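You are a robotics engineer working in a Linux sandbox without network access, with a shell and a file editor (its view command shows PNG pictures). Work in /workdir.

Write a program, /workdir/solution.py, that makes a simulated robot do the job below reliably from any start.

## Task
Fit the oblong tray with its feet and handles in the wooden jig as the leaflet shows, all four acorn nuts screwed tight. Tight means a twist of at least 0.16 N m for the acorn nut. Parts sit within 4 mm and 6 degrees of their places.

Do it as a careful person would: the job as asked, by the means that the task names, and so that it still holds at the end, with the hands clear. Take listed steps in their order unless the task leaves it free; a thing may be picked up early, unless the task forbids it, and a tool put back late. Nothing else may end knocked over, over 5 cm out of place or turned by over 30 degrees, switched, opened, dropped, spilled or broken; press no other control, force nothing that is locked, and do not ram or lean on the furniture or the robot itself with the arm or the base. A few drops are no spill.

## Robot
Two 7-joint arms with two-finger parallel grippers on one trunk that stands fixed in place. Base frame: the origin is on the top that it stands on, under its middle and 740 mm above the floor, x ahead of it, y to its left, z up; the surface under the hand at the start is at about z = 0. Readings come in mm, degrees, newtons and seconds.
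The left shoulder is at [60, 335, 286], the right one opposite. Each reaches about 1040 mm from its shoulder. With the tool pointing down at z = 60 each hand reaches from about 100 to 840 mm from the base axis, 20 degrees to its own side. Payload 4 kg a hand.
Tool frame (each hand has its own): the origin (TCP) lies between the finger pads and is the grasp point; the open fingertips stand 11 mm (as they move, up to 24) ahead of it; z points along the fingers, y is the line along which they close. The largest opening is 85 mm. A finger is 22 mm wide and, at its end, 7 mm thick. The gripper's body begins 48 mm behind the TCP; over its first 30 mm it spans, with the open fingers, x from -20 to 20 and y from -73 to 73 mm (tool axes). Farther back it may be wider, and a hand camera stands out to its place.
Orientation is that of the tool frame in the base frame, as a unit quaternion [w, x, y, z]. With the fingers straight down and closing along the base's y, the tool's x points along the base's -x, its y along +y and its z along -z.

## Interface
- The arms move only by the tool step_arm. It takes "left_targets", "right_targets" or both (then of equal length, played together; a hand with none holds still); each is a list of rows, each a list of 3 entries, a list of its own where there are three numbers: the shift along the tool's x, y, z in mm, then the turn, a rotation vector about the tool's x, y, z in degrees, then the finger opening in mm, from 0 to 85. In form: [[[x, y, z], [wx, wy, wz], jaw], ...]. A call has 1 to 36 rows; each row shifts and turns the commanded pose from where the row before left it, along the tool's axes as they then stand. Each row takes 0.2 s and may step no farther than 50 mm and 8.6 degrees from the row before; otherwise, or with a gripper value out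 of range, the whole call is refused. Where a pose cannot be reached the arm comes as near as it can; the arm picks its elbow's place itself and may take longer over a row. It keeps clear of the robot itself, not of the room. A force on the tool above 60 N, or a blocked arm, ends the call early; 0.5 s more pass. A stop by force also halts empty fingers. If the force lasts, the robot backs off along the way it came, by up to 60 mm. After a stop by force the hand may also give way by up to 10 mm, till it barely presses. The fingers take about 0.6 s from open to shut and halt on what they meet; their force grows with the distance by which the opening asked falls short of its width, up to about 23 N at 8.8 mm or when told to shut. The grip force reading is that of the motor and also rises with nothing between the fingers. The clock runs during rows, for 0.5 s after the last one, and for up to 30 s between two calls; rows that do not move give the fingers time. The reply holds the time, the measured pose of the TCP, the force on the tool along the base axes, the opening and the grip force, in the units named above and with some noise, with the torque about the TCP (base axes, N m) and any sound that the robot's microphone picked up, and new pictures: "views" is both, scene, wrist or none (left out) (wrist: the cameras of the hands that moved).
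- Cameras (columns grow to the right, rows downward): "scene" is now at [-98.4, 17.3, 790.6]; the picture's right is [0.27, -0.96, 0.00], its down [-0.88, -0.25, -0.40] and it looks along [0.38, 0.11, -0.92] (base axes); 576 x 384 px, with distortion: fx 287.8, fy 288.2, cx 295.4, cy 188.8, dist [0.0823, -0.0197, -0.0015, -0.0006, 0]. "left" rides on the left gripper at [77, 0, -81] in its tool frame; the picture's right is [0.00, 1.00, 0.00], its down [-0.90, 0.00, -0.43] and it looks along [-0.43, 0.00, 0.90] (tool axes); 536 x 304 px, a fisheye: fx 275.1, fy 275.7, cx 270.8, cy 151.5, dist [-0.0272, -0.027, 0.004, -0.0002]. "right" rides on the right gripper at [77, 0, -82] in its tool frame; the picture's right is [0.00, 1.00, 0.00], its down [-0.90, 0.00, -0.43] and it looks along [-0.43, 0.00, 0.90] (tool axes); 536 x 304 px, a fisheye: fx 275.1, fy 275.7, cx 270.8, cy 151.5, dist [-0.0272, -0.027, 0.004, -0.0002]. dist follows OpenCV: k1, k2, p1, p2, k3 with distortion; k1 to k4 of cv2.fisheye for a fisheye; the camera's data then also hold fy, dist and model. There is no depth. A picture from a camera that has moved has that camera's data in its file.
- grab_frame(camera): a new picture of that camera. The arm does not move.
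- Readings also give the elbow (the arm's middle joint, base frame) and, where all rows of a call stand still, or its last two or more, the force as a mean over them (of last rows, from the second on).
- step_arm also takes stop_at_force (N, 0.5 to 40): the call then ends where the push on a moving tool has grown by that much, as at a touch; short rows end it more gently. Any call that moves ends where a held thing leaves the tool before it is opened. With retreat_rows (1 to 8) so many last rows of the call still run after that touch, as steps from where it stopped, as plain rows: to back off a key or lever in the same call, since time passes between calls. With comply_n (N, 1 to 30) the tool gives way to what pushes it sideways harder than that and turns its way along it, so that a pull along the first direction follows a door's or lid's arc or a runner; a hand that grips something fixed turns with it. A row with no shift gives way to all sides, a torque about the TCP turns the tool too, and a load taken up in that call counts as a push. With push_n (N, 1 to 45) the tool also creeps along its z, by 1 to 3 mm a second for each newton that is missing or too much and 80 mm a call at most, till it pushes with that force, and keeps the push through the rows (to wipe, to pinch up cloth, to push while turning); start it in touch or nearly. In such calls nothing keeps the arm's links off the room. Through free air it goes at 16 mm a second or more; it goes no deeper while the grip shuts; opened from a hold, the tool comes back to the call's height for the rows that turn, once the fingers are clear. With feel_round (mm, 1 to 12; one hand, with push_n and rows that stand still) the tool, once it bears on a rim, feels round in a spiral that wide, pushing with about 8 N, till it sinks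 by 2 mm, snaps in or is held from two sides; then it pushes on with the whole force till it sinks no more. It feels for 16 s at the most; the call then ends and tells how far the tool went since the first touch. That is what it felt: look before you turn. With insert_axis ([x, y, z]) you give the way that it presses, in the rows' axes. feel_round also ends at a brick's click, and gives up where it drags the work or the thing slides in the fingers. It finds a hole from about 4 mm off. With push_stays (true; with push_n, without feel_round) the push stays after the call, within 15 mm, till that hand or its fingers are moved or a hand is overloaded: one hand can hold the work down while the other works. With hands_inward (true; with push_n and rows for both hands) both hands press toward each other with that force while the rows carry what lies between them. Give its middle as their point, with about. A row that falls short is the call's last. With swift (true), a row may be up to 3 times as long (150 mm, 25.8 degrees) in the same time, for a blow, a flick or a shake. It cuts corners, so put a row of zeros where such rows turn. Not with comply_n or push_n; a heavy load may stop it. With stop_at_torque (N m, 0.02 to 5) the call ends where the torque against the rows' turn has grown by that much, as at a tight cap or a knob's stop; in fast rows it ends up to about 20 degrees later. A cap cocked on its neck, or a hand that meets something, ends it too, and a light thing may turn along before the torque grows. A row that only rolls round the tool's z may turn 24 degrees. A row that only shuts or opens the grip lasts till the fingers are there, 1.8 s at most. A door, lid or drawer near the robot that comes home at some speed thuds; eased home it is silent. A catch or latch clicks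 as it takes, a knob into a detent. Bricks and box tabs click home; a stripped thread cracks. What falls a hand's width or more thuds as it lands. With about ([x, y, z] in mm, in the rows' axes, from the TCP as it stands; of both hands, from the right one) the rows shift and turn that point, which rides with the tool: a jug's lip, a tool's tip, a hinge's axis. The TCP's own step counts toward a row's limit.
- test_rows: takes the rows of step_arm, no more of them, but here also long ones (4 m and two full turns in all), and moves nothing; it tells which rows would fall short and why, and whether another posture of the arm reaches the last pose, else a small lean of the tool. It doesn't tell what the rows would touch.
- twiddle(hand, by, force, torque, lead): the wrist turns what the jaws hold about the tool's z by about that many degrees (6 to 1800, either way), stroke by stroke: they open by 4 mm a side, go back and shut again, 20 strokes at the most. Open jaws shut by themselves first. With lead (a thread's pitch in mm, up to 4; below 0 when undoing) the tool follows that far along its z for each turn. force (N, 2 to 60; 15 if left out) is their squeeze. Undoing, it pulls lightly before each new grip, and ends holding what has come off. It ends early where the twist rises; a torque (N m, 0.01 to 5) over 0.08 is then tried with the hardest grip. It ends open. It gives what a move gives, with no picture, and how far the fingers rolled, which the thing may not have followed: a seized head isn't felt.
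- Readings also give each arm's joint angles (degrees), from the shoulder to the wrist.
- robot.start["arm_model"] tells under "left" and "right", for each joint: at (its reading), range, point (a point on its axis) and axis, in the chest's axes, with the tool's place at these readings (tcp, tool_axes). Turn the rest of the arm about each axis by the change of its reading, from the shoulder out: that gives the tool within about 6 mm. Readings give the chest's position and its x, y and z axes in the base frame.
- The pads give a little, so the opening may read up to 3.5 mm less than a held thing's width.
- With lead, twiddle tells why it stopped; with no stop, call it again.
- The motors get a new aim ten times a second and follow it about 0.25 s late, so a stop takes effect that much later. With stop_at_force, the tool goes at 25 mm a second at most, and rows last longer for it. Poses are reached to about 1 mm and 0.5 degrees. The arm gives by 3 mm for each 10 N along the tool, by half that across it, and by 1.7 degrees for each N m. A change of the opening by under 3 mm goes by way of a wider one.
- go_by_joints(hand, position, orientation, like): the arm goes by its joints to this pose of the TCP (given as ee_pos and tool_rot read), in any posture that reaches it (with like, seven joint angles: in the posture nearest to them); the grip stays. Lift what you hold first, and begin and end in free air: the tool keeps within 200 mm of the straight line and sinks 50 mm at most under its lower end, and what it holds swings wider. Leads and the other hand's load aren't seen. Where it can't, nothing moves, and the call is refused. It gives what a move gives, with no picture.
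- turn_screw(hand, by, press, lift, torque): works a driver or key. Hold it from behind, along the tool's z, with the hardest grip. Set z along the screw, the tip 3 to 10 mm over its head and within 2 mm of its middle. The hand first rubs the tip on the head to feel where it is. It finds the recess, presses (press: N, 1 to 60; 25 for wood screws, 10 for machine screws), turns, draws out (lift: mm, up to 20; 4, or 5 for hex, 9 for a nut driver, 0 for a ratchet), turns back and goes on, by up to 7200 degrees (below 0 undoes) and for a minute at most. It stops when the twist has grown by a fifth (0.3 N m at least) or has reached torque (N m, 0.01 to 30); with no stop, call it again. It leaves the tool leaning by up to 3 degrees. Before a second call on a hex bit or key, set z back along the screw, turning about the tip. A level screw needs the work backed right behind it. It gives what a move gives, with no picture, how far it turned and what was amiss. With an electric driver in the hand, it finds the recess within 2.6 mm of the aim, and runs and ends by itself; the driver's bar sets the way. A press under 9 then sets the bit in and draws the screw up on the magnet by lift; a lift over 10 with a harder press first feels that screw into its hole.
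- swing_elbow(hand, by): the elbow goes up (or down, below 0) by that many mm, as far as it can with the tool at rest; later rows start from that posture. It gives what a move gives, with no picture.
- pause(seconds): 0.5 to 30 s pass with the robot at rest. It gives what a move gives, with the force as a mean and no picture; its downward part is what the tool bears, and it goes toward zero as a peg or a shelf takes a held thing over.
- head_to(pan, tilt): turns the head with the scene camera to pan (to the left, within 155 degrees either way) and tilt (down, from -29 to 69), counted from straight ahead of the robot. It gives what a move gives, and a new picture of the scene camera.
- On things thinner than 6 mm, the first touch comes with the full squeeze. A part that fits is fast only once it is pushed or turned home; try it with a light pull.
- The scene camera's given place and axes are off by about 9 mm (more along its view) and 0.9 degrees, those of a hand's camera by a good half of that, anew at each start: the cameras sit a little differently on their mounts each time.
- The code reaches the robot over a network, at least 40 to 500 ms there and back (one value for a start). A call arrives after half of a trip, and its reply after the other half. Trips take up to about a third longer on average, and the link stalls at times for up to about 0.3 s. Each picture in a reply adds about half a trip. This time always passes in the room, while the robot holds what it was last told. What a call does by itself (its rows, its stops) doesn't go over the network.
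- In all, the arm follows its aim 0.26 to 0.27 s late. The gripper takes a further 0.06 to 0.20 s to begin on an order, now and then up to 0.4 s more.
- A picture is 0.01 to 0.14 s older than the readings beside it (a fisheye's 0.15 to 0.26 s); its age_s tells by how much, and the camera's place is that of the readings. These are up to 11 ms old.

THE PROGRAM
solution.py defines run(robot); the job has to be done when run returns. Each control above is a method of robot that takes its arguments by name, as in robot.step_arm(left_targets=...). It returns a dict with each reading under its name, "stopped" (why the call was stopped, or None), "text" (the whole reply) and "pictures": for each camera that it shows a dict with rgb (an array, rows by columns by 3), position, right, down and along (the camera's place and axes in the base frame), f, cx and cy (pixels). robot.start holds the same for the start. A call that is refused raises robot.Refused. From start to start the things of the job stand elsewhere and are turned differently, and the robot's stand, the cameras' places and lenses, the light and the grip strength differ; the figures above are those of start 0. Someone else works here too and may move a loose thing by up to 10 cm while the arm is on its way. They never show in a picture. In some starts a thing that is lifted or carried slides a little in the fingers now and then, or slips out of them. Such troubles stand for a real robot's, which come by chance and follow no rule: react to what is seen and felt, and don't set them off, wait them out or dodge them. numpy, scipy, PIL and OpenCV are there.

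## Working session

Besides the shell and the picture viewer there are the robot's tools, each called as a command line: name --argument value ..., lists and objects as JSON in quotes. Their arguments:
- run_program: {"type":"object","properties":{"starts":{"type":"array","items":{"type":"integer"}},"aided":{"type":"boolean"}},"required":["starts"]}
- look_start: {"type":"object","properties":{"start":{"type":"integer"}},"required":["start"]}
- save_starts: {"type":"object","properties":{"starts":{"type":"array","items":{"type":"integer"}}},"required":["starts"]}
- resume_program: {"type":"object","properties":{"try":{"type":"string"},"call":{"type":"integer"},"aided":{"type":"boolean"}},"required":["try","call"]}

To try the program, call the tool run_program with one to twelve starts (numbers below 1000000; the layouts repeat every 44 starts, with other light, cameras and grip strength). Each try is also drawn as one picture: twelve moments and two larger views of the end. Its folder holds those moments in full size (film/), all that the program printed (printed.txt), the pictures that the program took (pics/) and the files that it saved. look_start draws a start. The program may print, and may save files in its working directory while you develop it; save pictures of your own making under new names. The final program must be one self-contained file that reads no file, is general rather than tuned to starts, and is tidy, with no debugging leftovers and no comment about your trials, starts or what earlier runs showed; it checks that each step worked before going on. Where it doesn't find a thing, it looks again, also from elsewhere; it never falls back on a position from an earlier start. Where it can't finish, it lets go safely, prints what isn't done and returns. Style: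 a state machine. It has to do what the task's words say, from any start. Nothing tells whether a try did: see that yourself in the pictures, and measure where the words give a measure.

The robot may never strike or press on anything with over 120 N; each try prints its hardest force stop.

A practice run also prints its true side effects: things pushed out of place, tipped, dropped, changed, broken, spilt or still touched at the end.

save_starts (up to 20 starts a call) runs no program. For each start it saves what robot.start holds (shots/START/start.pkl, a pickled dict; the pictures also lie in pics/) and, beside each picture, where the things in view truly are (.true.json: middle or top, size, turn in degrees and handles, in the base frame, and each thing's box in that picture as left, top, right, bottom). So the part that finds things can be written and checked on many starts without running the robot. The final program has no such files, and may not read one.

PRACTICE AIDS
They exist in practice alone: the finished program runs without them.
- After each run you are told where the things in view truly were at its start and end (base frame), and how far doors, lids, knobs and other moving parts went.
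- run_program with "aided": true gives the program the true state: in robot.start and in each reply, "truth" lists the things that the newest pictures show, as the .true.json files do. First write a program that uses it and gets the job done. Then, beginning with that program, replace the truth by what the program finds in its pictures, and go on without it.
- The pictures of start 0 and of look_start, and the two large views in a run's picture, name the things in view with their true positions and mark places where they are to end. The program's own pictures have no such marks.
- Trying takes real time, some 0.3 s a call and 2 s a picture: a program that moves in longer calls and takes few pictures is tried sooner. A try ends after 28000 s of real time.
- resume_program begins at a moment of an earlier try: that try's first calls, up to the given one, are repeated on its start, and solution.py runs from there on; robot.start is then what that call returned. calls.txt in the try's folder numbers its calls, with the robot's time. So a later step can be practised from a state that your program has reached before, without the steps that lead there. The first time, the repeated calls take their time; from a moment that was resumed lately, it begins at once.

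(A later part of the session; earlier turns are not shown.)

```bash
cd /workdir; cat src/m_job.py
```

```text
# ---------------------------------------------------------------- the job

HEAD_POSES = ((0, 62), (-35, 58), (35, 58), (0, 45), (-75, 60), (75, 60))
CATCH = {'foot': 7.0, 'tray': 15.5, 'handle': 12.5, 'nut': 2.5}     # how high over its seat a part can catch
PLAY = {'foot': 2.0, 'tray': 3.5, 'handle': 9.0, 'nut': 1.3}        # how high over its seat it still counts as in
SLIDE = 8.0         # how far a part may have slid down in the fingers
NUT_HEIGHT = 29.0
THREAD = 6.3        # the depth that a nut is screwed down by, at 1 mm a turn
TWISTS = (0.24, 0.21, 0.19)     # N m; a weak grip may slide at the higher ones
MOST_TRIES = 12


@dataclass
class Task:
    """A part on its way to a slot or, with no slot, to a free place on the table."""
    part: Thing
    slot: Slot = None
    transfer: Transfer = None
    arm: Arm = None
    misses: int = 0
    stroke: Stroke = None
    turned: float = 0.0


class Job:
    """The state machine: each state is a method that returns the next one, or None at the end."""

    def __init__(self, robot):
        self.rig = Rig(robot)
        self.bench = self.motion = self.task = self.scene = None
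        self.stage = 'foot'     # the kind of part whose step has been begun
        self.upset = False      # whether something may have disturbed the assembly
        self.hunt, self.studied = None, []
        self.mishaps = 0

    def run(self):
        state = self.survey
        for _ in range(1200):
            try:
                state = state()
            except Mishap as mishap:
                print(mishap)
                self.mishaps += 1
                state = self.recover if self.mishaps < 45 else None
            if state is None:
                break
        self.finish()

    # ---- getting to know the bench

    def survey(self):
        """Finds the table, the jig, the leaflet and the wall with the head camera."""
        for arm in self.rig.arms:
            arm.unwind()
        for pan, tilt in HEAD_POSES:
            self.rig.call('head_to', pan=pan, tilt=tilt)
            self.scene = self.rig.look('scene')
            top = find_table(self.scene)
            jig = search(self.scene, 'jig', (top > 70) & cells_near(vec(450, 0), 550))
            leaflet = jig and jig.match > 0.4 and self.find_leaflet(top, jig.pose)
            if leaflet:
                self.bench = Bench(top, jig.pose, leaflet.pose, find_wall(self.scene, jig.pose, leaflet.pose), doubt=25)
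                self.motion = Motion(self.rig, self.bench)
                return self.measure_jig
        raise Mishap('the jig and the leaflet are not to be seen')

    def find_leaflet(self, top, jig):
        return search(self.scene, 'leaflet', (top > 40) & cells_near(place(jig), 600) & ~cells_near(place(jig), 170))

    def measure_jig(self):
        """Looks at both ends of the jig from all round, which gives its place and how each camera sits."""
        bench, views = self.bench, []
        for arm in self.rig.arms:
            self.motion.looks.clear()
            for number, spin in enumerate((45, 135, 225, 315)):
                for end in (STUD_X, -STUD_X)[::(-1) ** number]:
                    target = carry(bench.jig, (end, 0, JIG_TOP))
                    yaw = stance_of(arm.side, shift(*target) @ DOWN)[0] + OUTWARD[arm.side] * spin
                    with suppress(NoWay):
                        views.append(self.motion.visit(target, (235, 290), [arm], (yaw, yaw - 25, yaw + 25)))
        nearer = search(views[0], 'jig', cells_near(place(bench.jig), 80)) if views else None
        bench.jig, matches = calibrate(nearer.pose if nearer else bench.jig, views + [self.scene])
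        for name in SIDES:
            if sum(match > 0.6 for view, match in zip(views, matches) if view.camera is self.rig.cameras[name]) < 3:
                raise Mishap(f'the {name} camera has not got the measure of the jig')
        bench.top, bench.slots, bench.doubt = find_table(self.scene), slots_of(bench.jig), 0
        leaflet = self.find_leaflet(bench.top, bench.jig)
        bench.leaflet = fit('leaflet', leaflet.pose if leaflet else bench.leaflet, views, FLAT, (22, 14, 8, 5, 3, 2)).pose
        bench.wall = find_wall(self.scene, bench.jig, bench.leaflet)
        self.overlook(self.scene)
        for view in views:
            self.notice(view)
        return self.choose

    def overlook(self, view):
        """Takes hints of where the tray and the small parts are from the head camera."""
        bench = self.bench
        if 'tray' in bench.missing():
            hidden = behind_leaflet(bench.leaflet, place(view.lens.pose), np.dstack([FLOOR_PLAN, 0 * bench.top]))
            tray = search(view, 'tray', (bench.top > 70) & ~hidden)
            if tray:
                bench.loose = bench.small_parts() + [Thing('tray', tray.pose)]
        notice(view, bench, lambda point: True)

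    def notice(self, view):
        notice(view, self.bench, lambda point: view.sharpness(point) > 0.65)

    # ---- accounting for the parts

    def hints(self):
        """The hints that are worth a closer look."""
        return [part for part in self.bench.loose if not part.sure and (part.quality >= WELL_SEEN or self.bench.missing())
                and sum(np.linalg.norm((part.centre - point)[:2]) < 30 for point in self.studied) < 3]

    def take_stock(self):
        """Follows up the hints and, while a part is missing, looks further afield."""
        hints, missing = self.hints(), self.bench.missing()
        if hints:
            self.task = Task(max(hints, key=lambda hint: (hint.kind == 'tray', hint.quality + 0.3 * (hint.kind in missing))))
            return self.study
        if not missing:
            return self.choose
        self.hunt = self.hunt or self.look_further()
        for _ in self.hunt:
            return self.take_stock
        print(f'not to be found: a {" and a ".join(sorted(missing))}')
        return None

    def look_further(self):
        """Yields after each look: from the head, then from the hands all over the table; then it doubts every part."""
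        points = FLOOR_PLAN[::20, ::20].reshape(-1, 2)
        reach = np.min([np.linalg.norm(points - shoulder[:2], axis=1) for shoulder in SHOULDER.values()], 0)
        points = points[(plan_value(self.bench.top, points) > 0) & (reach < 900)]
        for _ in range(2):
            for arm in self.rig.arms:
                self.motion.rest(arm)
            for pan, tilt in HEAD_POSES:
                self.rig.call('head_to', pan=pan, tilt=tilt)
                self.overlook(self.rig.look('scene'))
            yield
            for point in sorted(points, key=lambda point: np.linalg.norm(point - place(self.bench.jig)[:2])):
                with suppress(NoWay):
                    self.notice(self.motion.visit(vec(*point, 0), (300, 360)))
                    yield
            for part in self.bench.loose:
                part.sure = False
            self.studied = []
            yield

    def study(self):
        """Looks at a hint from several sides, until it is plain what lies there and how."""
        bench, hint = self.bench, self.task.part
        point, views, found = hint.centre, [], None
        self.studied.append(point)
        with suppress(NoWay):
            while len(views) < 3 and not (found and found.kind != 'nut'):
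                views.append(self.motion.visit(point, (290, 350, 420) if hint.kind == 'tray' else (220, 270, 340)))
                if bench.untouched and hint.kind != 'tray':
                    self.notice(views[-1])
                    if hint.sure or hint not in bench.loose:
                        return self.take_stock
                if len(views) > 1:
                    found = examine_tray(views, hint.pose) if hint.kind == 'tray' else examine(views, bench, point)
        bench.loose.remove(hint)
        if found:
            hint.kind, hint.pose, hint.quality, hint.sure = found.kind, found.pose, 1.0, True
            self.admit(hint)
        for view in views:
            self.notice(view)
        return self.take_stock

    def admit(self, part):
        """Enters a part that has been made out: in its slot if it has come to rest right there, else as a loose one."""
        for slot in self.bench.slots:
            if not slot.filled and slot.holds(part) and slot.kind == self.bench.next_slot().kind:
                slot.filled = True
                return
        self.bench.loose.append(part)

    # ---- deciding what comes next

    def choose(self):
        """Clears away what has gone astray, then picks the next slot in the leaflet's order and a part for it."""
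        bench, slot = self.bench, self.bench.next_slot()
        if bench.missing() or self.hints():
            return self.take_stock
        bench.loose, self.hunt = [part for part in bench.loose if part.sure], None
        covered = any(part.kind == 'tray' and part.astray for part in bench.loose)
        if not covered and (self.upset or (slot and slot.kind) != self.stage):
            return self.inspect
        if not slot or slot.tries >= MOST_TRIES:
            return None
        for part in sorted(bench.loose, key=lambda part: part.kind != 'tray'):
            if (part.astray or self.in_the_way(part)) and part.tries < MOST_TRIES and self.take_on(part, None):
                self.upset = part.astray
                return self.approach
        if slot.filled:
            self.task = Task(None, slot)
            return self.reach_nut
        parts = sorted((part for part in bench.loose if part.kind == slot.kind and part.tries < MOST_TRIES),
                       key=lambda part: apart(part.pose, slot.pose) + 150 * part.tries - 1000 * part.set_aside)
        for goal, part in itertools.product((slot, None), parts):
            if self.take_on(part, goal):
                return self.approach
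        slot.tries += 2
        for part in parts:
            part.sure = False
        raise Mishap(f'no hand can pick up a {slot.kind}')

    def in_the_way(self, part):
        """Whether the tray is due, and would hit or cover a small part."""
        ends = carry(part.pose, [(0, -20, 0), (0, 20, 0)]) if part.kind == 'handle' else part.centre
        return self.stage == 'tray' != part.kind and not part.set_aside and np.min(tray_radius(self.bench.jig, ends)) < 1.42

    def take_on(self, part, slot):
        """Plans a part's way to a slot, or with no slot to a free place; returns whether there is one."""
        if not slot:
            places = self.motion.free_places(part.kind, part.centre, [part])
            transfer = self.motion.plan(part, places) or part.fallen and self.motion.plan(part, places @ as_it_lies(part.kind, part.pose))
        elif part.kind == 'tray' or not part.astray:
            goals = equivalents(part.kind, slot.pose @ shift(z=THREAD * (part.kind == 'nut')))
            transfer = self.motion.plan(part, goals, part.kind == 'nut', np.inf if part.set_aside or part.kind == 'tray' else 1)
        else:
            return False
        if transfer:
            self.task = Task(part, slot, transfer, self.rig.arms[SIDES.index(transfer.side)])
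        return bool(transfer)

    # ---- picking up

    def approach(self):
        """Brings the open hand near the part and looks whether it is still where it was seen."""
        task, part = self.task, self.task.part
        part.tries += 1
        pick = part.pose @ task.transfer.grasp
        self.motion.go(task.arm, pick @ shift(z=-HOVER), holds_of(part.kind, part.fallen).opening)
        pose = relocate(self.rig.look(task.arm.side), part)
        if pose is not None:
            (distance, angle), part.pose = gap(part.pose, pose), pose
            return self.grasp if distance < 5 and angle < 8 else self.choose
        if part.tries % 3 == 0:     # it has been made out here again and again, so this view is a poor one
            return self.grasp
        part.sure, part.quality, self.studied = False, 0.5, []
        self.motion.tried.append(pick)
        return self.choose

    def grasp(self):
        """Closes the fingers on the part, notes how it sits in them, and lifts it."""
        arm, part = self.task.arm, self.task.part
        holds, tool = holds_of(part.kind, part.fallen), part.pose @ self.task.transfer.grasp
        part.sure, part.quality, self.bench.untouched, self.studied = False, 0.5, False, []
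        self.motion.tried.append(tool)
        arm.move(tool @ shift(z=-42))
        arm.move(tool @ shift(z=-12), 4, stop_at_force=4)
        arm.glide(tool, 2, stop_at_force=4)
        if gap(arm.tool, tool)[0] > 3.5:
            raise Mishap(f'the fingers have met something beside the {part.kind}')
        if part.kind == 'tray' and part.tries % 3 and relocate(self.rig.look(arm.side), part) is None:
            raise Mishap('the tray is not where it was')
        arm.grip(0)
        if not max(1.2, holds.width - 3 - 4 * part.fallen) < arm.width < holds.width + 3.5 + 4 * part.fallen:
            raise Mishap(f'the fingers have missed the {part.kind}')
        arm.load = Load(part.kind, inverse(arm.tool) @ self.gripped(arm, part), arm.width)
        self.bench.loose.remove(part)
        arm.move(shift(z=12) @ arm.aim, 4)
        return self.carry

    def gripped(self, arm, part):
        """The pose of a part that the fingers have just closed on."""
        if part.kind == 'tray':
            return part.pose
        centred = shift(*-arm.tool[:3, 1] * carry(inverse(arm.tool), part.centre)[1]) @ part.pose
        found = fit(part.kind, part.pose, [self.rig.look(arm.side)], (3, 3, 0, 0, 0, 6), (7, 4, 3, 2, 1.5))
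        if found.match < 0.25 and part.tries % 3 and not part.astray:
            raise Mishap(f'the {part.kind} is not where it was')
        return found.pose if found.match > 0.6 else centred

    # ---- putting in

    def carry(self):
        """Takes the part to just over its goal."""
        task, arm = self.task, self.task.arm
        kind, goal = arm.load.kind, task.transfer.goal
        self.motion.go(arm, shift(z=CATCH[kind] + 16 if task.slot else 25) @ goal @ inverse(arm.load.pose))
        if not task.slot:
            return self.set_down
        if task.misses and kind in ('foot', 'nut'):
            self.check_hold(arm)
        return self.line_up_tray if kind == 'tray' else self.seat

    def check_hold(self, arm):
        """Looks at the foot or nut in the fingers, in which it may have slid down."""
        view, pose = self.rig.look(arm.side), arm.tool @ arm.load.pose
        level = turn(z=yaw_of(arm.tool @ turn(z=90)) - 90)
        found = max((fit(arm.load.kind, shift(z=-drop) @ pose, [view], (1, 0.4, 5, 0.5, 2, 4), axes=level)
                     for drop in (0, 3, 6, 9, 12)), key=lambda found: found.snug)
        if found.match > 0.65:
            arm.load.pose = inverse(arm.tool) @ found.pose

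    def line_up_tray(self):
        """Measures the tray's holes with the free hand's camera and brings them over the studs."""
        arm, goal = self.task.arm, self.task.transfer.goal
        viewer, view = self.rig.other(arm), None
        for height, needed in zip((32, 24, 22, 22, 22, 22, 22, 22), np.linspace(0.7, 0.35, 8)):
            view = self.rig.look(viewer.side) if view else self.motion.visit(carry(goal, (0, 0, 32)), (240, 290, 340))
            outline = fit('tray', arm.tool @ arm.load.pose, [view], (6, 6, 6, 4, 4, 3), (16, 10, 6, 4, 3, 2, 1.5), axes=goal)
            holes = fit('holes', outline.pose, [view], (2, 2, 1.5, 0.6, 0.6, 1), (4, 3, 2, 1.5, 1.5), axes=goal)
            if holes.match * holes.seen < needed:
                view = None
                continue
            change = gap(holes.pose, arm.tool @ arm.load.pose)
            arm.load.pose = inverse(arm.tool) @ holes.pose
            arm.move(shift(z=height) @ goal @ inverse(arm.load.pose), 4)
            if height < 30 and change[0] < 1.2 and change[1] < 0.8:
                return self.seat
        raise Mishap("the tray's holes can't be lined up")

    def seat(self):
        """Lowers the part into its slot, feeling round where it catches."""
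        task, arm = self.task, self.task.arm
        kind, goal = arm.load.kind, task.transfer.goal
        tool = goal @ inverse(arm.load.pose)

        def lower():
            height = (arm.tool @ arm.load.pose)[2, 3] - goal[2, 3]
            arm.glide(shift(z=-height - 3) @ arm.aim, 0.7, stop_at_force=2.5)
            return (arm.tool @ arm.load.pose)[2, 3] - goal[2, 3]

        for height in (9, 5.5, 3) if kind != 'tray' else (3,):
            if arm.glide(shift(z=CATCH[kind] + height) @ tool, 3, stop_at_force=3):
                break
        first = height = lower()
        for radius in (1.2, 2.2, None):
            if -2.2 < height <= PLAY[kind] or 0 < height < first - 0.75 * CATCH[kind] and kind != 'nut':
                return self.release
            if radius and 0 < height < CATCH[kind] + SLIDE:
                self.feel_round(arm, shift(z=height) @ goal, radius)
                height = lower()
        task.slot.tries += 1
        task.misses += 1
        arm.move(shift(z=CATCH[kind] + 16 - height) @ arm.aim, 2)
        if task.misses > 1:
            raise Mishap(f'the {task.slot.name} does not go in')
        return self.carry

    def feel_round(self, arm, centre, radius):
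        """Presses the held part down lightly and moves it round in a widening spiral, with a little waggle."""
        waggle = 2.5 if arm.load.kind == 'foot' else 0.4
        poses = [shift(*radius * min(1, n / 16) * vec(np.cos(n * np.pi / 4), np.sin(n * np.pi / 4)))
                 @ centre @ turn(z=waggle * np.sin(n * np.pi / 6)) @ inverse(arm.load.pose) for n in range(1, 25)]
        arm.play(poses + [centre @ inverse(arm.load.pose)] * 3, push_n=3, insert_axis=(-arm.aim[2, :3]).round(4).tolist())

    def unload(self, arm):
        """Enters the part that leaves the fingers as a hint, until it has been seen again."""
        part = self.task.part
        part.pose, arm.load = arm.tool @ arm.load.pose, None
        self.bench.loose.append(part)

    def let_go(self, arm, opening):
        self.unload(arm)
        arm.grip(opening)
        arm.move(arm.aim @ shift(z=-40), 6)

    def release(self):
        """Lets go of a part that is in, and looks whether it stays there; a nut is felt for as it is screwed down."""
        arm, slot = self.task.arm, self.task.slot
        if slot.kind == 'nut':
            pivot = arm.tool @ arm.load.pose
            arm.play([shift(z=-angle / 360) @ turned_about(pivot, angle) @ arm.aim for angle in np.linspace(0, FIRST_TURN, 7)[1:]])
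        self.let_go(arm, holds_of(slot.kind).release)
        slot.filled = True
        self.bench.loose.remove(self.task.part)
        if slot.kind != 'nut':
            self.confirm(slot, self.rig.look(arm.side))
        return self.choose

    def set_down(self):
        """Lowers the part until it touches the table and lets go of it, to be picked up afresh."""
        task, arm = self.task, self.task.arm
        tool = task.transfer.goal @ inverse(arm.load.pose)
        arm.glide(shift(z=10) @ tool, 3, stop_at_force=2.5) or arm.glide(shift(z=-12) @ tool, 1.2, stop_at_force=2.5)
        if arm.tool[2, 3] - tool[2, 3] > 16 and task.misses < 4:
            task.misses += 1
            self.bench.loose.append(Thing('nut', task.transfer.goal))
            raise Mishap(f'something is under the {arm.load.kind}')
        task.part.set_aside = True
        self.let_go(arm, min(OPEN, arm.width + 14))
        return self.choose

    # ---- checking

    def shows(self, view, slot):
        """Whether the view shows the part in its slot."""
        found = fit(slot.kind, slot.pose, [view], (2, 2, 0, 0, 0, 2), (5, 3, 2, 1.5))
        distance, angle = gap(found.pose, slot.pose)
        return found.match > 0.45 and found.seen > 0.3 and distance < (2.8 if slot.kind == 'foot' else 4) and angle < 5

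    def confirm(self, slot, view):
        """Makes sure that the part is in its slot, by that view or by up to three more from other sides."""
        target, distances = carry(slot.pose, middle(slot.kind)), (290, 350) if slot.kind == 'tray' else (200, 250, 300)
        with suppress(NoWay):
            if self.shows(view, slot) or any(self.shows(self.motion.visit(target, distances), slot) for _ in range(3)):
                return
        self.vacate(slot)

    def vacate(self, slot):
        """Gives up a part that isn't in its slot after all; it is then looked for round there."""
        slot.filled = False
        slot.tries += 1
        self.bench.loose.append(Thing(slot.kind, slot.pose, 0.5))
        raise Mishap(f'the {slot.name} has not stayed in its place')

    def inspect(self):
        """Looks over the uppermost parts of the assembly before the next step covers them, or after an upset."""
        filled, due = [slot for slot in self.bench.slots if slot.filled], self.bench.next_slot()
        if filled and filled[-1].kind != 'nut':
            view = self.motion.visit(carry(self.bench.jig, (0, 0, 40)), (270, 320, 380))
            for slot in filled:
                if slot.kind == filled[-1].kind:
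                    self.confirm(slot, view)
            self.notice(view)
        self.stage, self.upset = due and due.kind, False
        return self.choose

    # ---- screwing

    def reach_nut(self):
        """Brings a hand's open fingers down round the nut that is to be screwed."""
        task, slot = self.task, self.task.slot
        slot.tries += 1
        options = [(stroke.cost + 0.6 * arm.resting, arm, stroke) for arm in self.rig.arms
                   for stroke in strokes(self.motion.space(arm, [slot]), slot.pose, arm.aim)]
        for _, arm, stroke in sorted(options, key=lambda option: option[0])[:8]:
            with suppress(NoWay):
                self.motion.go(arm, stroke.at(stroke.first) @ shift(z=-40), STROKE_OPENING + 3)
                if self.motion.allows(arm, [stroke.at(roll) for roll in np.linspace(stroke.first, stroke.last, 9)]):
                    task.arm, task.stroke = arm, stroke
                    for back, step in ((26, 6), (12, 3), (0, 2)):
                        arm.move(stroke.at(stroke.first) @ shift(z=-back), step, stop_at_force=4)
                    return self.run_down
        raise Mishap(f'no hand can turn the {slot.name}')

    def run_down(self):
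        """Turns the nut in short strokes beside the handle until it resists."""
        task, arm, stroke = self.task, self.task.arm, self.task.stroke
        while task.turned < 1.6 * THREAD * 360:
            poses, jaws = [], []
            for roll in (stroke.roll_of(arm.aim), stroke.last, stroke.last):
                back, onward = stroke.rows(roll, stroke.first), stroke.rows(stroke.first, stroke.last)
                poses += back + onward
                jaws += [STROKE_OPENING] * len(back) + [0] * len(onward)
            if arm.play(poses, jaws, stop_at_torque=0.12):
                return self.tighten
            task.turned += 3 * (stroke.last - stroke.first)
            if abs(arm.width - holds_of('nut').width) > 3:
                self.vacate(task.slot)
        return self.tighten

    def tighten(self):
        """Twists the nut with the hardest grip until the wrist feels that it is tight."""
        task, arm, stroke = self.task, self.task.arm, self.task.stroke
        roll = float(np.clip(-12, stroke.first, stroke.last - 24))
        for _ in range(3):
            arm.grip(STROKE_OPENING)
            arm.play(stroke.rows(stroke.roll_of(arm.aim), roll))
            twist = TWISTS[min(task.misses, len(TWISTS) - 1)]
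            reply = self.rig.call('twiddle', hand=arm.side, by=24, force=60, torque=twist, lead=1)
            arm.resume()
            arm.jaw = arm.width
            if 'rose to the torque' in (reply['stopped'] or ''):
                return self.gauge
        task.misses += 1
        if task.misses > 5:
            raise Mishap(f'the {task.slot.name} does not get tight')
        return self.run_down

    def gauge(self):
        """Touches the tight nut's top, to make sure that it has come all the way down."""
        arm, slot, stroke = self.task.arm, self.task.slot, self.task.stroke
        tool = stroke.at(stroke.roll_of(arm.aim))
        arm.move(tool @ shift(z=-40), 6)
        arm.grip(0)
        touched = arm.glide(tool @ shift(z=-15), 1.5, stop_at_force=2.5)
        slot.tight = bool(touched) and carry(inverse(slot.pose), carry(arm.tool, (0, 0, TIP)))[2] < NUT_HEIGHT + THREAD / 2
        arm.move(tool @ shift(z=-50), 6)
        if not slot.tight:
            raise Mishap(f'the {slot.name} binds before it is down')
        return self.choose

    # ---- when something has gone wrong

    def recover(self):
        """Frees the hands: a part that is still held is set down, one that has fallen is looked for."""
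        if not self.bench or not self.bench.slots:
            return self.survey
        self.upset, self.hunt, self.studied = True, None, []
        for arm in self.rig.arms:
            if arm.load and not arm.holding:
                self.unload(arm)
                part = self.task.part
                part.pose = upright(*part.centre[:2], 0, yaw_of(part.pose))
                part.pose[2, 3] = self.bench.level(part.centre) if part.kind != 'tray' else 0
            if not arm.load and arm.tool[2, 3] < 110:
                arm.grip(max(arm.jaw, min(OPEN, arm.width + 11)))
                arm.glide(arm.aim @ shift(z=-40), 5)
        return self.put_away if any(arm.load for arm in self.rig.arms) else self.choose

    def put_away(self):
        """Takes the held part to a free place on the table, upright if that can be done."""
        task, arm = self.task, self.task.arm
        places = self.motion.free_places(arm.load.kind, place(arm.tool))
        for goals in (places, places @ as_it_lies(arm.load.kind, arm.tool @ arm.load.pose)) if len(places) else ():
            tools = goals @ inverse(arm.load.pose)
            costs = place_costs(self.motion.space(arm), tools, round(arm.width + 14)) + swing(tools, arm.aim)
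            for index in np.argsort(costs)[:min(12, np.count_nonzero(np.isfinite(costs)))]:
                with suppress(NoWay):
                    self.motion.go(arm, shift(z=25) @ tools[index])
                    task.slot, task.transfer.goal = None, goals[index]
                    return self.carry
        print(f'there is no place to set the {arm.load.kind} down')
        return None

    def finish(self):
        """Lets go of anything still held, takes the hands clear and tells what isn't done."""
        for arm in self.rig.arms:
            with suppress(Mishap):
                if arm.load:
                    arm.glide(shift(z=-arm.aim[2, 3]) @ arm.aim, 3, stop_at_force=3)
                    self.let_go(arm, min(OPEN, arm.width + 12))
            with suppress(Mishap):
                if self.motion:
                    self.motion.rest(arm)
        undone = [slot.name for slot in self.bench.slots if not slot.done] if self.bench and self.bench.slots else ['everything']
        print('not done: ' + ', '.join(undone) if undone else 'the tray is fitted and its four nuts are tight')


def run(robot):
    Job(robot).run()
```

```bash
cd /workdir; cat src/k_spot.py src/g_bench.py
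```

```text
# ---------------------------------------------------------------- spotting the small parts

WELL_SEEN = 0.55

# How each part can rest on a level surface: the slope of its axis, and the height of its origin.
RESTS = {'foot': ((0, 0), (90, 11.4)), 'nut': ((0, 0), (89, 11.6), (119, 19.2)), 'handle': ((0, 0), (95.5, 10.2))}
SLOPES = {'foot': (0, 35, 62, 90, 120), 'nut': (0, 45, 89, 119), 'handle': (0, 40, 70, 95.5, 120)}


def resting(kind, slope, height, yaw):
    """A part's pose on a level surface, with its middle over the origin."""
    pose = upright(0, 0, height, yaw) @ turn(y=slope)
    return shift(*carry(pose, middle(kind)) * (-1, -1, 0)) @ pose


def yaws_of(kind, slope):
    """Turns about the upright that are close enough together for a fit to start from."""
    if slope:
        return range(0, 360, {'foot': 24, 'nut': 45, 'handle': 12}[kind])
    return {'foot': (0, 30, 60), 'nut': (0,), 'handle': range(0, 180, 10)}[kind]


def outline_pixels(lens, kind, pose):
    pixels = lens.project(carry(pose, np.vstack(SHAPES[kind])))
    return np.split(pixels, np.cumsum([len(piece) for piece in SHAPES[kind]])[:-1])


def paint(pieces, size):
    image = np.zeros(size, np.uint8)
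    for pixels in pieces:
        cv2.fillConvexPoly(image, cv2.convexHull(np.round(pixels * 8).astype(np.int32)), 1, shift=3)
    return image


def shadow(lens, thing, margin):
    """The pixels that a thing covers, with a margin round them."""
    image = paint(outline_pixels(lens, thing.kind, thing.pose), (lens.height, lens.width))
    return cv2.dilate(image, np.ones((2 * margin + 1, 2 * margin + 1))) > 0


def evidence_of(view, bench):
    """For each pixel: 1 where it shows a loose part, -1 where it doesn't, 0 where the view can't tell."""
    lens, size = view.lens, view.clear.shape
    rays = lens.rays(np.stack(np.meshgrid(np.arange(1, size[1], 3), np.arange(1, size[0], 3)), -1))

    def hits(z):
        return place(lens.pose) + rays * ((z - lens.pose[2, 3]) / np.minimum(rays[..., 2:], -1e-3))

    def grown(mask):
        return cv2.resize(cv2.dilate(mask.astype(np.uint8), np.ones((3, 3))), size[::-1], interpolation=cv2.INTER_NEAREST) > 0

    blind = (plan_value(bench.top, hits(10)) < 8) | behind_leaflet(bench.leaflet, place(lens.pose), hits(0))
    fixture = np.any([np.all(np.abs(carry(inverse(bench.jig), hits(z))[..., :2]) < JIG_HALF, -1) for z in (0, JIG_TOP)]
                     + [tray_radius(tray.pose, hits(tray.pose[2, 3] + z)) < reach
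                        for tray in bench.parts('tray') for z, reach in ((0, 0.93), (23, 1.03))], 0)
    plain = 2 * np.maximum(view.contrast('part'), view.likeness('speck') * (not lens.fisheye)) - 1
    strict = np.maximum(2 * view.likeness('bare brass') - 1, view.likeness('glare') - 1)
    evidence = np.where(grown(fixture), strict, plain) * (view.clear & ~grown(blind))
    for slot in bench.slots:
        if slot.filled and slot.kind != 'tray' and (slot.kind != 'foot' or not bench.slots[4].filled):
            evidence[shadow(lens, slot, 3)] = 0
    return evidence.astype(np.float32)


def unclaimed(evidence, lens, bench):
    """The evidence without that of the parts that are sure."""
    evidence = evidence.copy()
    for part in bench.small_parts():
        if part.sure:
            evidence[shadow(lens, part, 2)] = 0
    return evidence


def patches_of(evidence):
    return cv2.morphologyEx((evidence > 0).astype(np.uint8), cv2.MORPH_CLOSE, np.ones((3, 3)))


def agreement(evidence, lens, kind, pose):
    """How much evidence a part's silhouette covers, and what share of it can be seen."""
    covered = evidence[paint(outline_pixels(lens, kind, pose), evidence.shape) > 0]
    area = max(len(covered), 1)
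    return covered.sum() - 0.1 * np.count_nonzero(covered == 0), covered.sum() / area, np.count_nonzero(covered) / area


class Blob:
    """A patch of a view's evidence, at a scale at which silhouettes are quickly tried on it."""

    def __init__(self, view, evidence, mask):
        self.lens, self.centre = view.lens, vec(columns.mean(), rows.mean())
        self.zoom = 0.7 / view.sharpness(self.lens.on_level(self.centre, 15))
        self.corner = vec(columns.min(), rows.min()) - 100 / self.zoom
        self.size = (vec(np.ptp(columns), np.ptp(rows)) * self.zoom + 200).astype(int)
        own = np.where(cv2.dilate(mask.astype(np.uint8), np.ones((5, 5))) > 0, evidence, np.minimum(evidence, 0))
        self.patch = cv2.warpAffine(own, np.c_[np.eye(2), -self.corner] * self.zoom, tuple(self.size)) - 0.08

    def cover(self, kind, pose):
        """How much of the evidence a silhouette covers where it fits best, and the pixel of the part's middle there."""
        pieces = [pixels * self.zoom for pixels in outline_pixels(self.lens, kind, pose)]
        low, high = np.vstack(pieces).min(0), np.vstack(pieces).max(0)
        template = paint([pixels - low for pixels in pieces], np.minimum(high - low + 2, self.size)[::-1].astype(int))
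        _, gain, _, where = cv2.minMaxLoc(cv2.matchTemplate(self.patch, template.astype(np.float32), cv2.TM_CCORR))
        return gain, self.lens.project(carry(pose, middle(kind))) + self.corner + (where - low) / self.zoom


def guesses(blob, bench):
    """For each kind, standing and lying, the pose on a level surface whose silhouette covers most of a blob."""
    levels = {0.0, JIG_TOP, *(tray.pose[2, 3] + TRAY_FLOOR for tray in bench.parts('tray'))}
    for (kind, rests), level in itertools.product(RESTS.items(), levels):
        for rest in rests[:2]:
            poses = [resting(kind, *rest, yaw) for yaw in yaws_of(kind, rest[0])]
            height = level + carry(poses[0], middle(kind))[2]
            spot = blob.lens.on_level(blob.centre, height)
            if level in bench.level(spot + box((-12, 12), (-12, 12), (0,))):
                gain, pixel, pose = max(((*blob.cover(kind, shift(*spot[:2], level) @ pose), pose) for pose in poses),
                                        key=lambda guess: guess[0])
                yield gain, kind, shift(*blob.lens.on_level(pixel, height)[:2], level) @ pose


def identify(view, bench, evidence, blob):
    """The part that explains most of a blob, or None; one that stands is the likelier.

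    Its quality runs from about 0.2 for a glimpse to over 1 for a close look.
    """
    options = sorted(((gain * (1 if tilt_of(pose) < 45 else 0.8), kind, pose)
                      for gain, kind, pose in guesses(Blob(view, evidence, blob), bench)), key=lambda guess: -guess[0])
    best, most = None, 0
    for gain, kind, pose in options[:4]:
        if gain > max(40, 0.6 * options[0][0]):
            sharpness = view.sharpness(place(pose))
            found = fit(kind, pose, [view], FLAT * (1, 1, 1, 1, 1, 3), (2 + 3 * sharpness, 3, 2, 1.5))
            gain, purity, seen = agreement(evidence, view.lens, kind, found.pose)
            gain *= (1 + found.match) * (1 if tilt_of(pose) < 45 else 0.8)
            rests = abs(bench.level(carry(found.pose, middle(kind))) - underside(kind, pose)) < 5
            if gain > most and rests and purity > 0.4 * seen and found.match > 0.4:
                best, most = Thing(kind, found.pose, min(sharpness, 1.4) * found.match * seen * found.seen), gain
    return best


def spot(view, bench, evidence, wanted):
    """The parts that the view shows at points for which wanted(point) holds; brass that fits no shape is a faint hint."""
    evidence, open_blobs, sightings = evidence.copy(), patches_of(evidence), []
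    for _ in range(30):
        count, labels, statistics, centres = cv2.connectedComponentsWithStats(open_blobs)
        points = view.lens.on_level(centres[1:], 15) if count > 1 else []
        areas = [area / view.sharpness(point) ** 2 * wanted(point) for area, point in zip(statistics[1:, 4], points)]
        if max(areas, default=0) < 110:
            break
        blob, point = labels == 1 + np.argmax(areas), points[np.argmax(areas)]
        sighting = identify(view, bench, evidence, blob)
        if sighting:
            sightings.append(sighting)
            explained = shadow(view.lens, sighting, 1)
            evidence[explained] = 0
            blob = explained if np.any(blob & explained) else blob
        elif view.lens.fisheye and max(areas) * view.likeness('bare brass')[blob].mean() > 90:
            level = float(bench.level(point))
            sightings.append(Thing('nut', shift(*view.lens.on_level(view.lens.project(point), level + 15)[:2], level)))
        open_blobs[blob] = 0
        if sighting and view.lens.fisheye:
            open_blobs = cv2.morphologyEx(open_blobs, cv2.MORPH_OPEN, np.ones((2, 2)))
    return sightings


def overlap(one, other):
    """Whether two parts claim the same room."""
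    first, second = (carry_balls(part.pose, part_balls(part.kind)) for part in (one, other))
    return np.min(cdist(first[:, :2], second[:, :2]) - first[:, 3:] - second[:, 3]) < -6


def notice(view, bench, wanted):
    """Brings the bench's small loose parts up to date with a view; once things may have fallen, it only gives hints."""
    evidence = evidence_of(view, bench)
    for part in [part for part in bench.small_parts() if wanted(place(part.pose))]:
        _, purity, seen = agreement(evidence, view.lens, part.kind, part.pose)
        pixel = view.lens.project(part.centre)
        if seen > 0.6 and purity < -0.5 * seen and np.all((pixel > 8) & (pixel < vec(*evidence.shape[::-1]) - 8)):
            if not part.sure:
                bench.loose.remove(part)
            part.sure, part.quality = False, 0.0
    for sighting in spot(view, bench, evidence if bench.untouched else unclaimed(evidence, view.lens, bench), wanted):
        rivals = [part for part in bench.small_parts() if overlap(part, sighting)]
        if all(sighting.quality > min(0.7, part.quality) and (bench.untouched or not part.sure) for part in rivals):
            kept = min(rivals, key=lambda part: apart(part.pose, sighting.pose), default=sighting)
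            kept.kind, kept.pose, kept.quality = sighting.kind, sighting.pose, sighting.quality
            kept.sure = bench.untouched and kept.quality >= WELL_SEEN and not kept.astray
            bench.loose = [part for part in bench.loose if part not in rivals] + [kept]


# ---------------------------------------------------------------- making out a part from several sides

def blob_near(view, evidence, point):
    """The largest blob of evidence round a point, or None."""
    _, labels, statistics, centres = cv2.connectedComponentsWithStats(patches_of(evidence))
    scale = view.sharpness(point)
    areas = statistics[:, 4] / scale ** 2 * ramp(np.linalg.norm(centres - view.lens.project(point), axis=1) / scale, 60, 15)
    areas[0] = 0
    return Blob(view, evidence, labels == areas.argmax()) if areas.max() > 80 else None


def crossing(blobs, pixels, near):
    """The point that comes nearest to the rays through a pixel of each blob's view."""
    rays = [blob.lens.rays(pixel) for blob, pixel in zip(blobs, pixels)]
    normals = [np.eye(3) - np.outer(ray, ray) for ray in rays]
    pulls = [normal @ place(blob.lens.pose) for normal, blob in zip(normals, blobs)]
    return np.linalg.solve(sum(normals) + 1e-3 * np.eye(3), sum(pulls) + 1e-3 * near)


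def rough_poses(blobs, point):
    """The kinds and poses whose silhouettes cover most of the blobs."""
    centre, options = crossing(blobs, [blob.centre for blob in blobs], point), []
    for kind, slopes in SLOPES.items():
        for pose in (turn(z=yaw) @ turn(y=slope) @ shift(*-middle(kind)) for slope in slopes for yaw in yaws_of(kind, slope)):
            gains, pixels = zip(*[blob.cover(kind, shift(*centre) @ pose) for blob in blobs])
            options.append((sum(gains), kind, shift(*crossing(blobs, pixels, point)) @ pose))
    options.sort(key=lambda option: -option[0])
    return [(kind, pose) for gain, kind, pose in options[:12] if gain >= 0.85 * options[0][0]]


def at_rest(views, bench, kind, found):
    """A fitted pose, brought flat onto the surface under it where the views allow that."""
    centre, axis = carry(found.pose, middle(kind)), found.pose[:3, 2]
    slope, height = min(RESTS[kind], key=lambda rest: abs(rest[0] - tilt_of(found.pose)))
    yaw = np.degrees(np.arctan2(axis[1], axis[0])) if slope else yaw_of(found.pose)
    pose = shift(*centre[:2], float(bench.level(centre))) @ resting(kind, slope, height, yaw)
    if abs(slope - tilt_of(found.pose)) < (22 if kind == 'nut' else 12) and abs(carry(pose, middle(kind))[2] - centre[2]) < 4.5:
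        flat = fit(kind, pose, views, FLAT, (3, 2, 1.5))
        if flat.match > found.match - 0.12:
            return flat.pose
    return found.pose


def examine(views, bench, point):
    """The small part near a point, however it lies; None if the views show none."""
    evidences = [unclaimed(evidence_of(view, bench), view.lens, bench) for view in views]
    blobs = [blob for blob in map(blob_near, views, evidences, itertools.repeat(point)) if blob]
    best, most = None, 0
    for kind, pose in rough_poses(blobs, point) if len(blobs) > 1 else []:
        found = fit(kind, pose, views, (5, 5, 5, 15, 15, 15), (5, 3, 2, 1.5, 1.5))
        gains, purities, _ = zip(*[agreement(evidence, view.lens, kind, found.pose) for evidence, view in zip(evidences, views)])
        gain = sum(gain / view.sharpness(point) ** 2 for gain, view in zip(gains, views)) * (found.snug + 0.3)
        if gain > most and found.match > 0.55 and np.mean(purities) > 0.15 and -5 < underside(kind, found.pose) < CLUTTER:
            best, most = (kind, found), gain
    return best and Thing(best[0], at_rest(views, bench, *best), best[1].match)


def examine_tray(views, pose):
    """The tray, which lies about at that pose, on the table or on top of something; None if the views don't show it."""
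    starts = [pose]
    for view in views:
        found, eye = search(view, 'tray', cells_near(place(pose), 170)), place(view.lens.pose)
        starts += [shift(*(eye - place(found.pose)) * z / eye[2]) @ found.pose for z in (0, 25, 50) if found]
    found = max((fit('tray', start, views, (20, 20, 20, 6, 6, 6), (24, 16, 10, 6, 4, 3, 2, 1.5)) for start in starts),
                key=lambda found: found.match)
    flat = fit('tray', upright(*place(found.pose)[:2], 0, yaw_of(found.pose)), views, FLAT, (8, 5, 3, 2, 1.5))
    found = flat if flat.match > found.match - 0.12 and abs(found.pose[2, 3]) < 6 else found
    return Thing('tray', found.pose, found.match) if found.match > 0.45 else None


def relocate(view, part):
    """The pose of a part that should be where it was last seen; None if the view shows that it isn't there."""
    if part.kind == 'tray':
        found = fit('tray', part.pose, [view], FLAT, (24, 16, 10, 6, 4, 3, 2, 1.5))
        distance, angle = gap(found.pose, part.pose)
        return part.pose if found.match > 0.35 and distance < 10 and angle < 4 else None
    if part.astray:
        found = fit(part.kind, part.pose, [view], (2, 2, 2, 3, 3, 3))
        return part.pose if found.match > 0.5 and gap(found.pose, part.pose)[0] < 5 or found.seen < 0.2 else None
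    starts = [shift(x, y) @ part.pose @ turn(z=yaw) for x, y in ((0, 0), (3, 0), (-3, 0), (0, 3), (0, -3))
              for yaw in ((0, 30, -30) if part.kind == 'foot' else (0,))]
    found = max((fit(part.kind, start, [view], FLAT * (1, 1, 1, 1, 1, 3), (7, 4, 2, 1.5)) for start in starts),
                key=lambda found: found.snug)
    if found.seen < 0.2:
        return part.pose
    pose = found.pose if part.kind != 'nut' else upright(*place(found.pose), yaw_of(part.pose))
    return pose if found.match > 0.6 else None


# ---------------------------------------------------------------- what stands where

def block(low, high, frame=np.eye(4)):
    """A box, as the pose of its middle and its half sizes."""
    low, high = vec(*low), vec(*high)
    return frame @ shift(*(low + high) / 2), (high - low) / 2


def rim_block(first, last):
    run = last - first
    half = np.linalg.norm(run) / 2
    frame = upright(*(first + last) / 2, np.degrees(np.arctan2(run[1], run[0]))) @ turn(x=30)
    return block((-half, -1.5, -13), (half, 1.5, 13), frame)


# What the arms keep clear of, with a margin round the leaflet and before the wall.
BLOCKS = {
    'foot': [block((-11.5, -11.5, 0), (11.5, 11.5, 31.5)), block((-3, -3, 31), (3, 3, 47.5))],
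    'nut': [block((-11, -11, 0), (11, 11, 29))],
    'handle': [block((-10, -62, 0), (10, 62, 3.5)), block((-5, -24, 0), (5, 24, 51))],
    'tray': [block((-120, -75, 0), (120, 75, 3))] + [rim_block(*ends) for ends in ring(oval(143, 93.5, 12, 20))],
    'jig': [block((-JIG_HALF[0], -JIG_HALF[1], 0), (*JIG_HALF, JIG_TOP))],
    'leaflet': [block((-228, -14, -150), (228, 40, 165), SHEET), block((-228, 0, 0), (228, 110, 200))],
    'wall': [block((-2000, 5, 0), (2000, 500, 2000))],
    'table': [block((-2000, -2000, -100), (2000, 2000, -2))],
}


@dataclass(eq=False)
class Thing:
    kind: str
    pose: np.ndarray
    quality: float = 0.0    # how well it has been seen
    sure: bool = False      # whether it is more than a hint
    tries: int = 0          # how often a hand has gone for it
    set_aside: bool = False

    @property
    def centre(self):
        return carry(self.pose, middle(self.kind))

    @property
    def fallen(self):
        return self.kind != 'tray' and tilt_of(self.pose) > 25

    @property
    def astray(self):
        """Whether it does anything but stand on the table."""
        return tilt_of(self.pose) > 1 or abs(self.pose[2, 3]) > 1


@dataclass(eq=False)
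class Slot:
    """A part's place in the assembly."""
    kind: str
    pose: np.ndarray
    name: str
    filled: bool = False
    tight: bool = False
    tries: int = 0

    @property
    def done(self):
        return self.filled and (self.tight or self.kind != 'nut')

    def holds(self, part):
        """Whether a part has come to rest right here; a nut may still stand on the tip of its stud."""
        if part.kind == self.kind == 'nut':
            return apart(part.pose, self.pose) < 6 and part.pose[2, 3] > self.pose[2, 3] - 2 and not part.fallen
        turns = wrapped(yaw_of(part.pose) - yaw_of(self.pose), SYMMETRY[self.kind])
        return (part.kind == self.kind and gap(part.pose, self.pose)[0] < 2.8
                and max(abs(turns), tilt_of(part.pose)) < (7 if self.kind == 'foot' else 2.5))


SEAT_HEIGHT = {'foot': POCKET_FLOOR, 'tray': 43.0, 'handle': 46.0, 'nut': 49.7}
SYMMETRY = {'foot': 90, 'tray': 180, 'handle': 180, 'nut': 30}
TRAY_FLOOR = 3.0


def slots_of(jig):
    """The assembly's places, in the leaflet's order."""
    spots = {'foot': STUDS, 'tray': [(0, 0)], 'handle': [(STUD_X, 0), (-STUD_X, 0)], 'nut': STUDS}
    return [Slot(kind, jig @ shift(x, y, SEAT_HEIGHT[kind]), f'{kind} {number}' if kind != 'tray' else kind)
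            for kind in spots for number, (x, y) in enumerate(spots[kind], 1)]


def tray_radius(tray, points):
    """Under 1 for points above or below the tray, 1 at its rim."""
    return np.sum((carry(inverse(tray), points)[..., :2] / (150, 100)) ** 4, -1) ** 0.25


@dataclass
class Bench:
    top: np.ndarray     # for each cell of the floor plan, how far it lies inside the table's edge
    jig: np.ndarray
    leaflet: np.ndarray
    wall: np.ndarray
    loose: list = field(default_factory=list)
    slots: list = field(default_factory=list)
    doubt: float = 0.0  # how far the leaflet may be from where it seems
    untouched: bool = True

    def next_slot(self):
        return next((slot for slot in self.slots if not slot.done), None)

    def missing(self):
        """The kinds of which a part is neither in its slot nor sure to lie anywhere."""
        wanted = Counter(slot.kind for slot in self.slots if not slot.filled)
        return set(wanted - Counter(part.kind for part in self.loose if part.sure))

    def small_parts(self):
        return [part for part in self.loose if part.kind != 'tray']

    def parts(self, kind=None):
        """The parts whose places are known, loose or fitted."""
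        return [part for part in self.loose + [slot for slot in self.slots if slot.filled] if kind in (None, part.kind)]

    def blocks(self, without=()):
        things = [('table', np.eye(4)), ('wall', self.wall), ('leaflet', self.leaflet), ('jig', self.jig)]
        things += [(part.kind, part.pose) for part in self.parts() if part not in without]
        poses, halves = zip(*[(pose @ frame, half + self.doubt * (kind == 'leaflet'))
                              for kind, pose in things for frame, half in BLOCKS[kind]])
        return np.array(poses), np.array(halves)

    def level(self, points):
        """The height of what a small part would rest on at these points."""
        on_jig = np.all(np.abs(carry(inverse(self.jig), points)[..., :2]) < JIG_HALF, -1)
        heights = np.where(on_jig, JIG_TOP, 0.0)
        for tray in self.parts('tray'):
            heights = np.where(tray_radius(tray.pose, points) < 0.95, tray.pose[2, 3] + TRAY_FLOOR, heights)
        return heights
```

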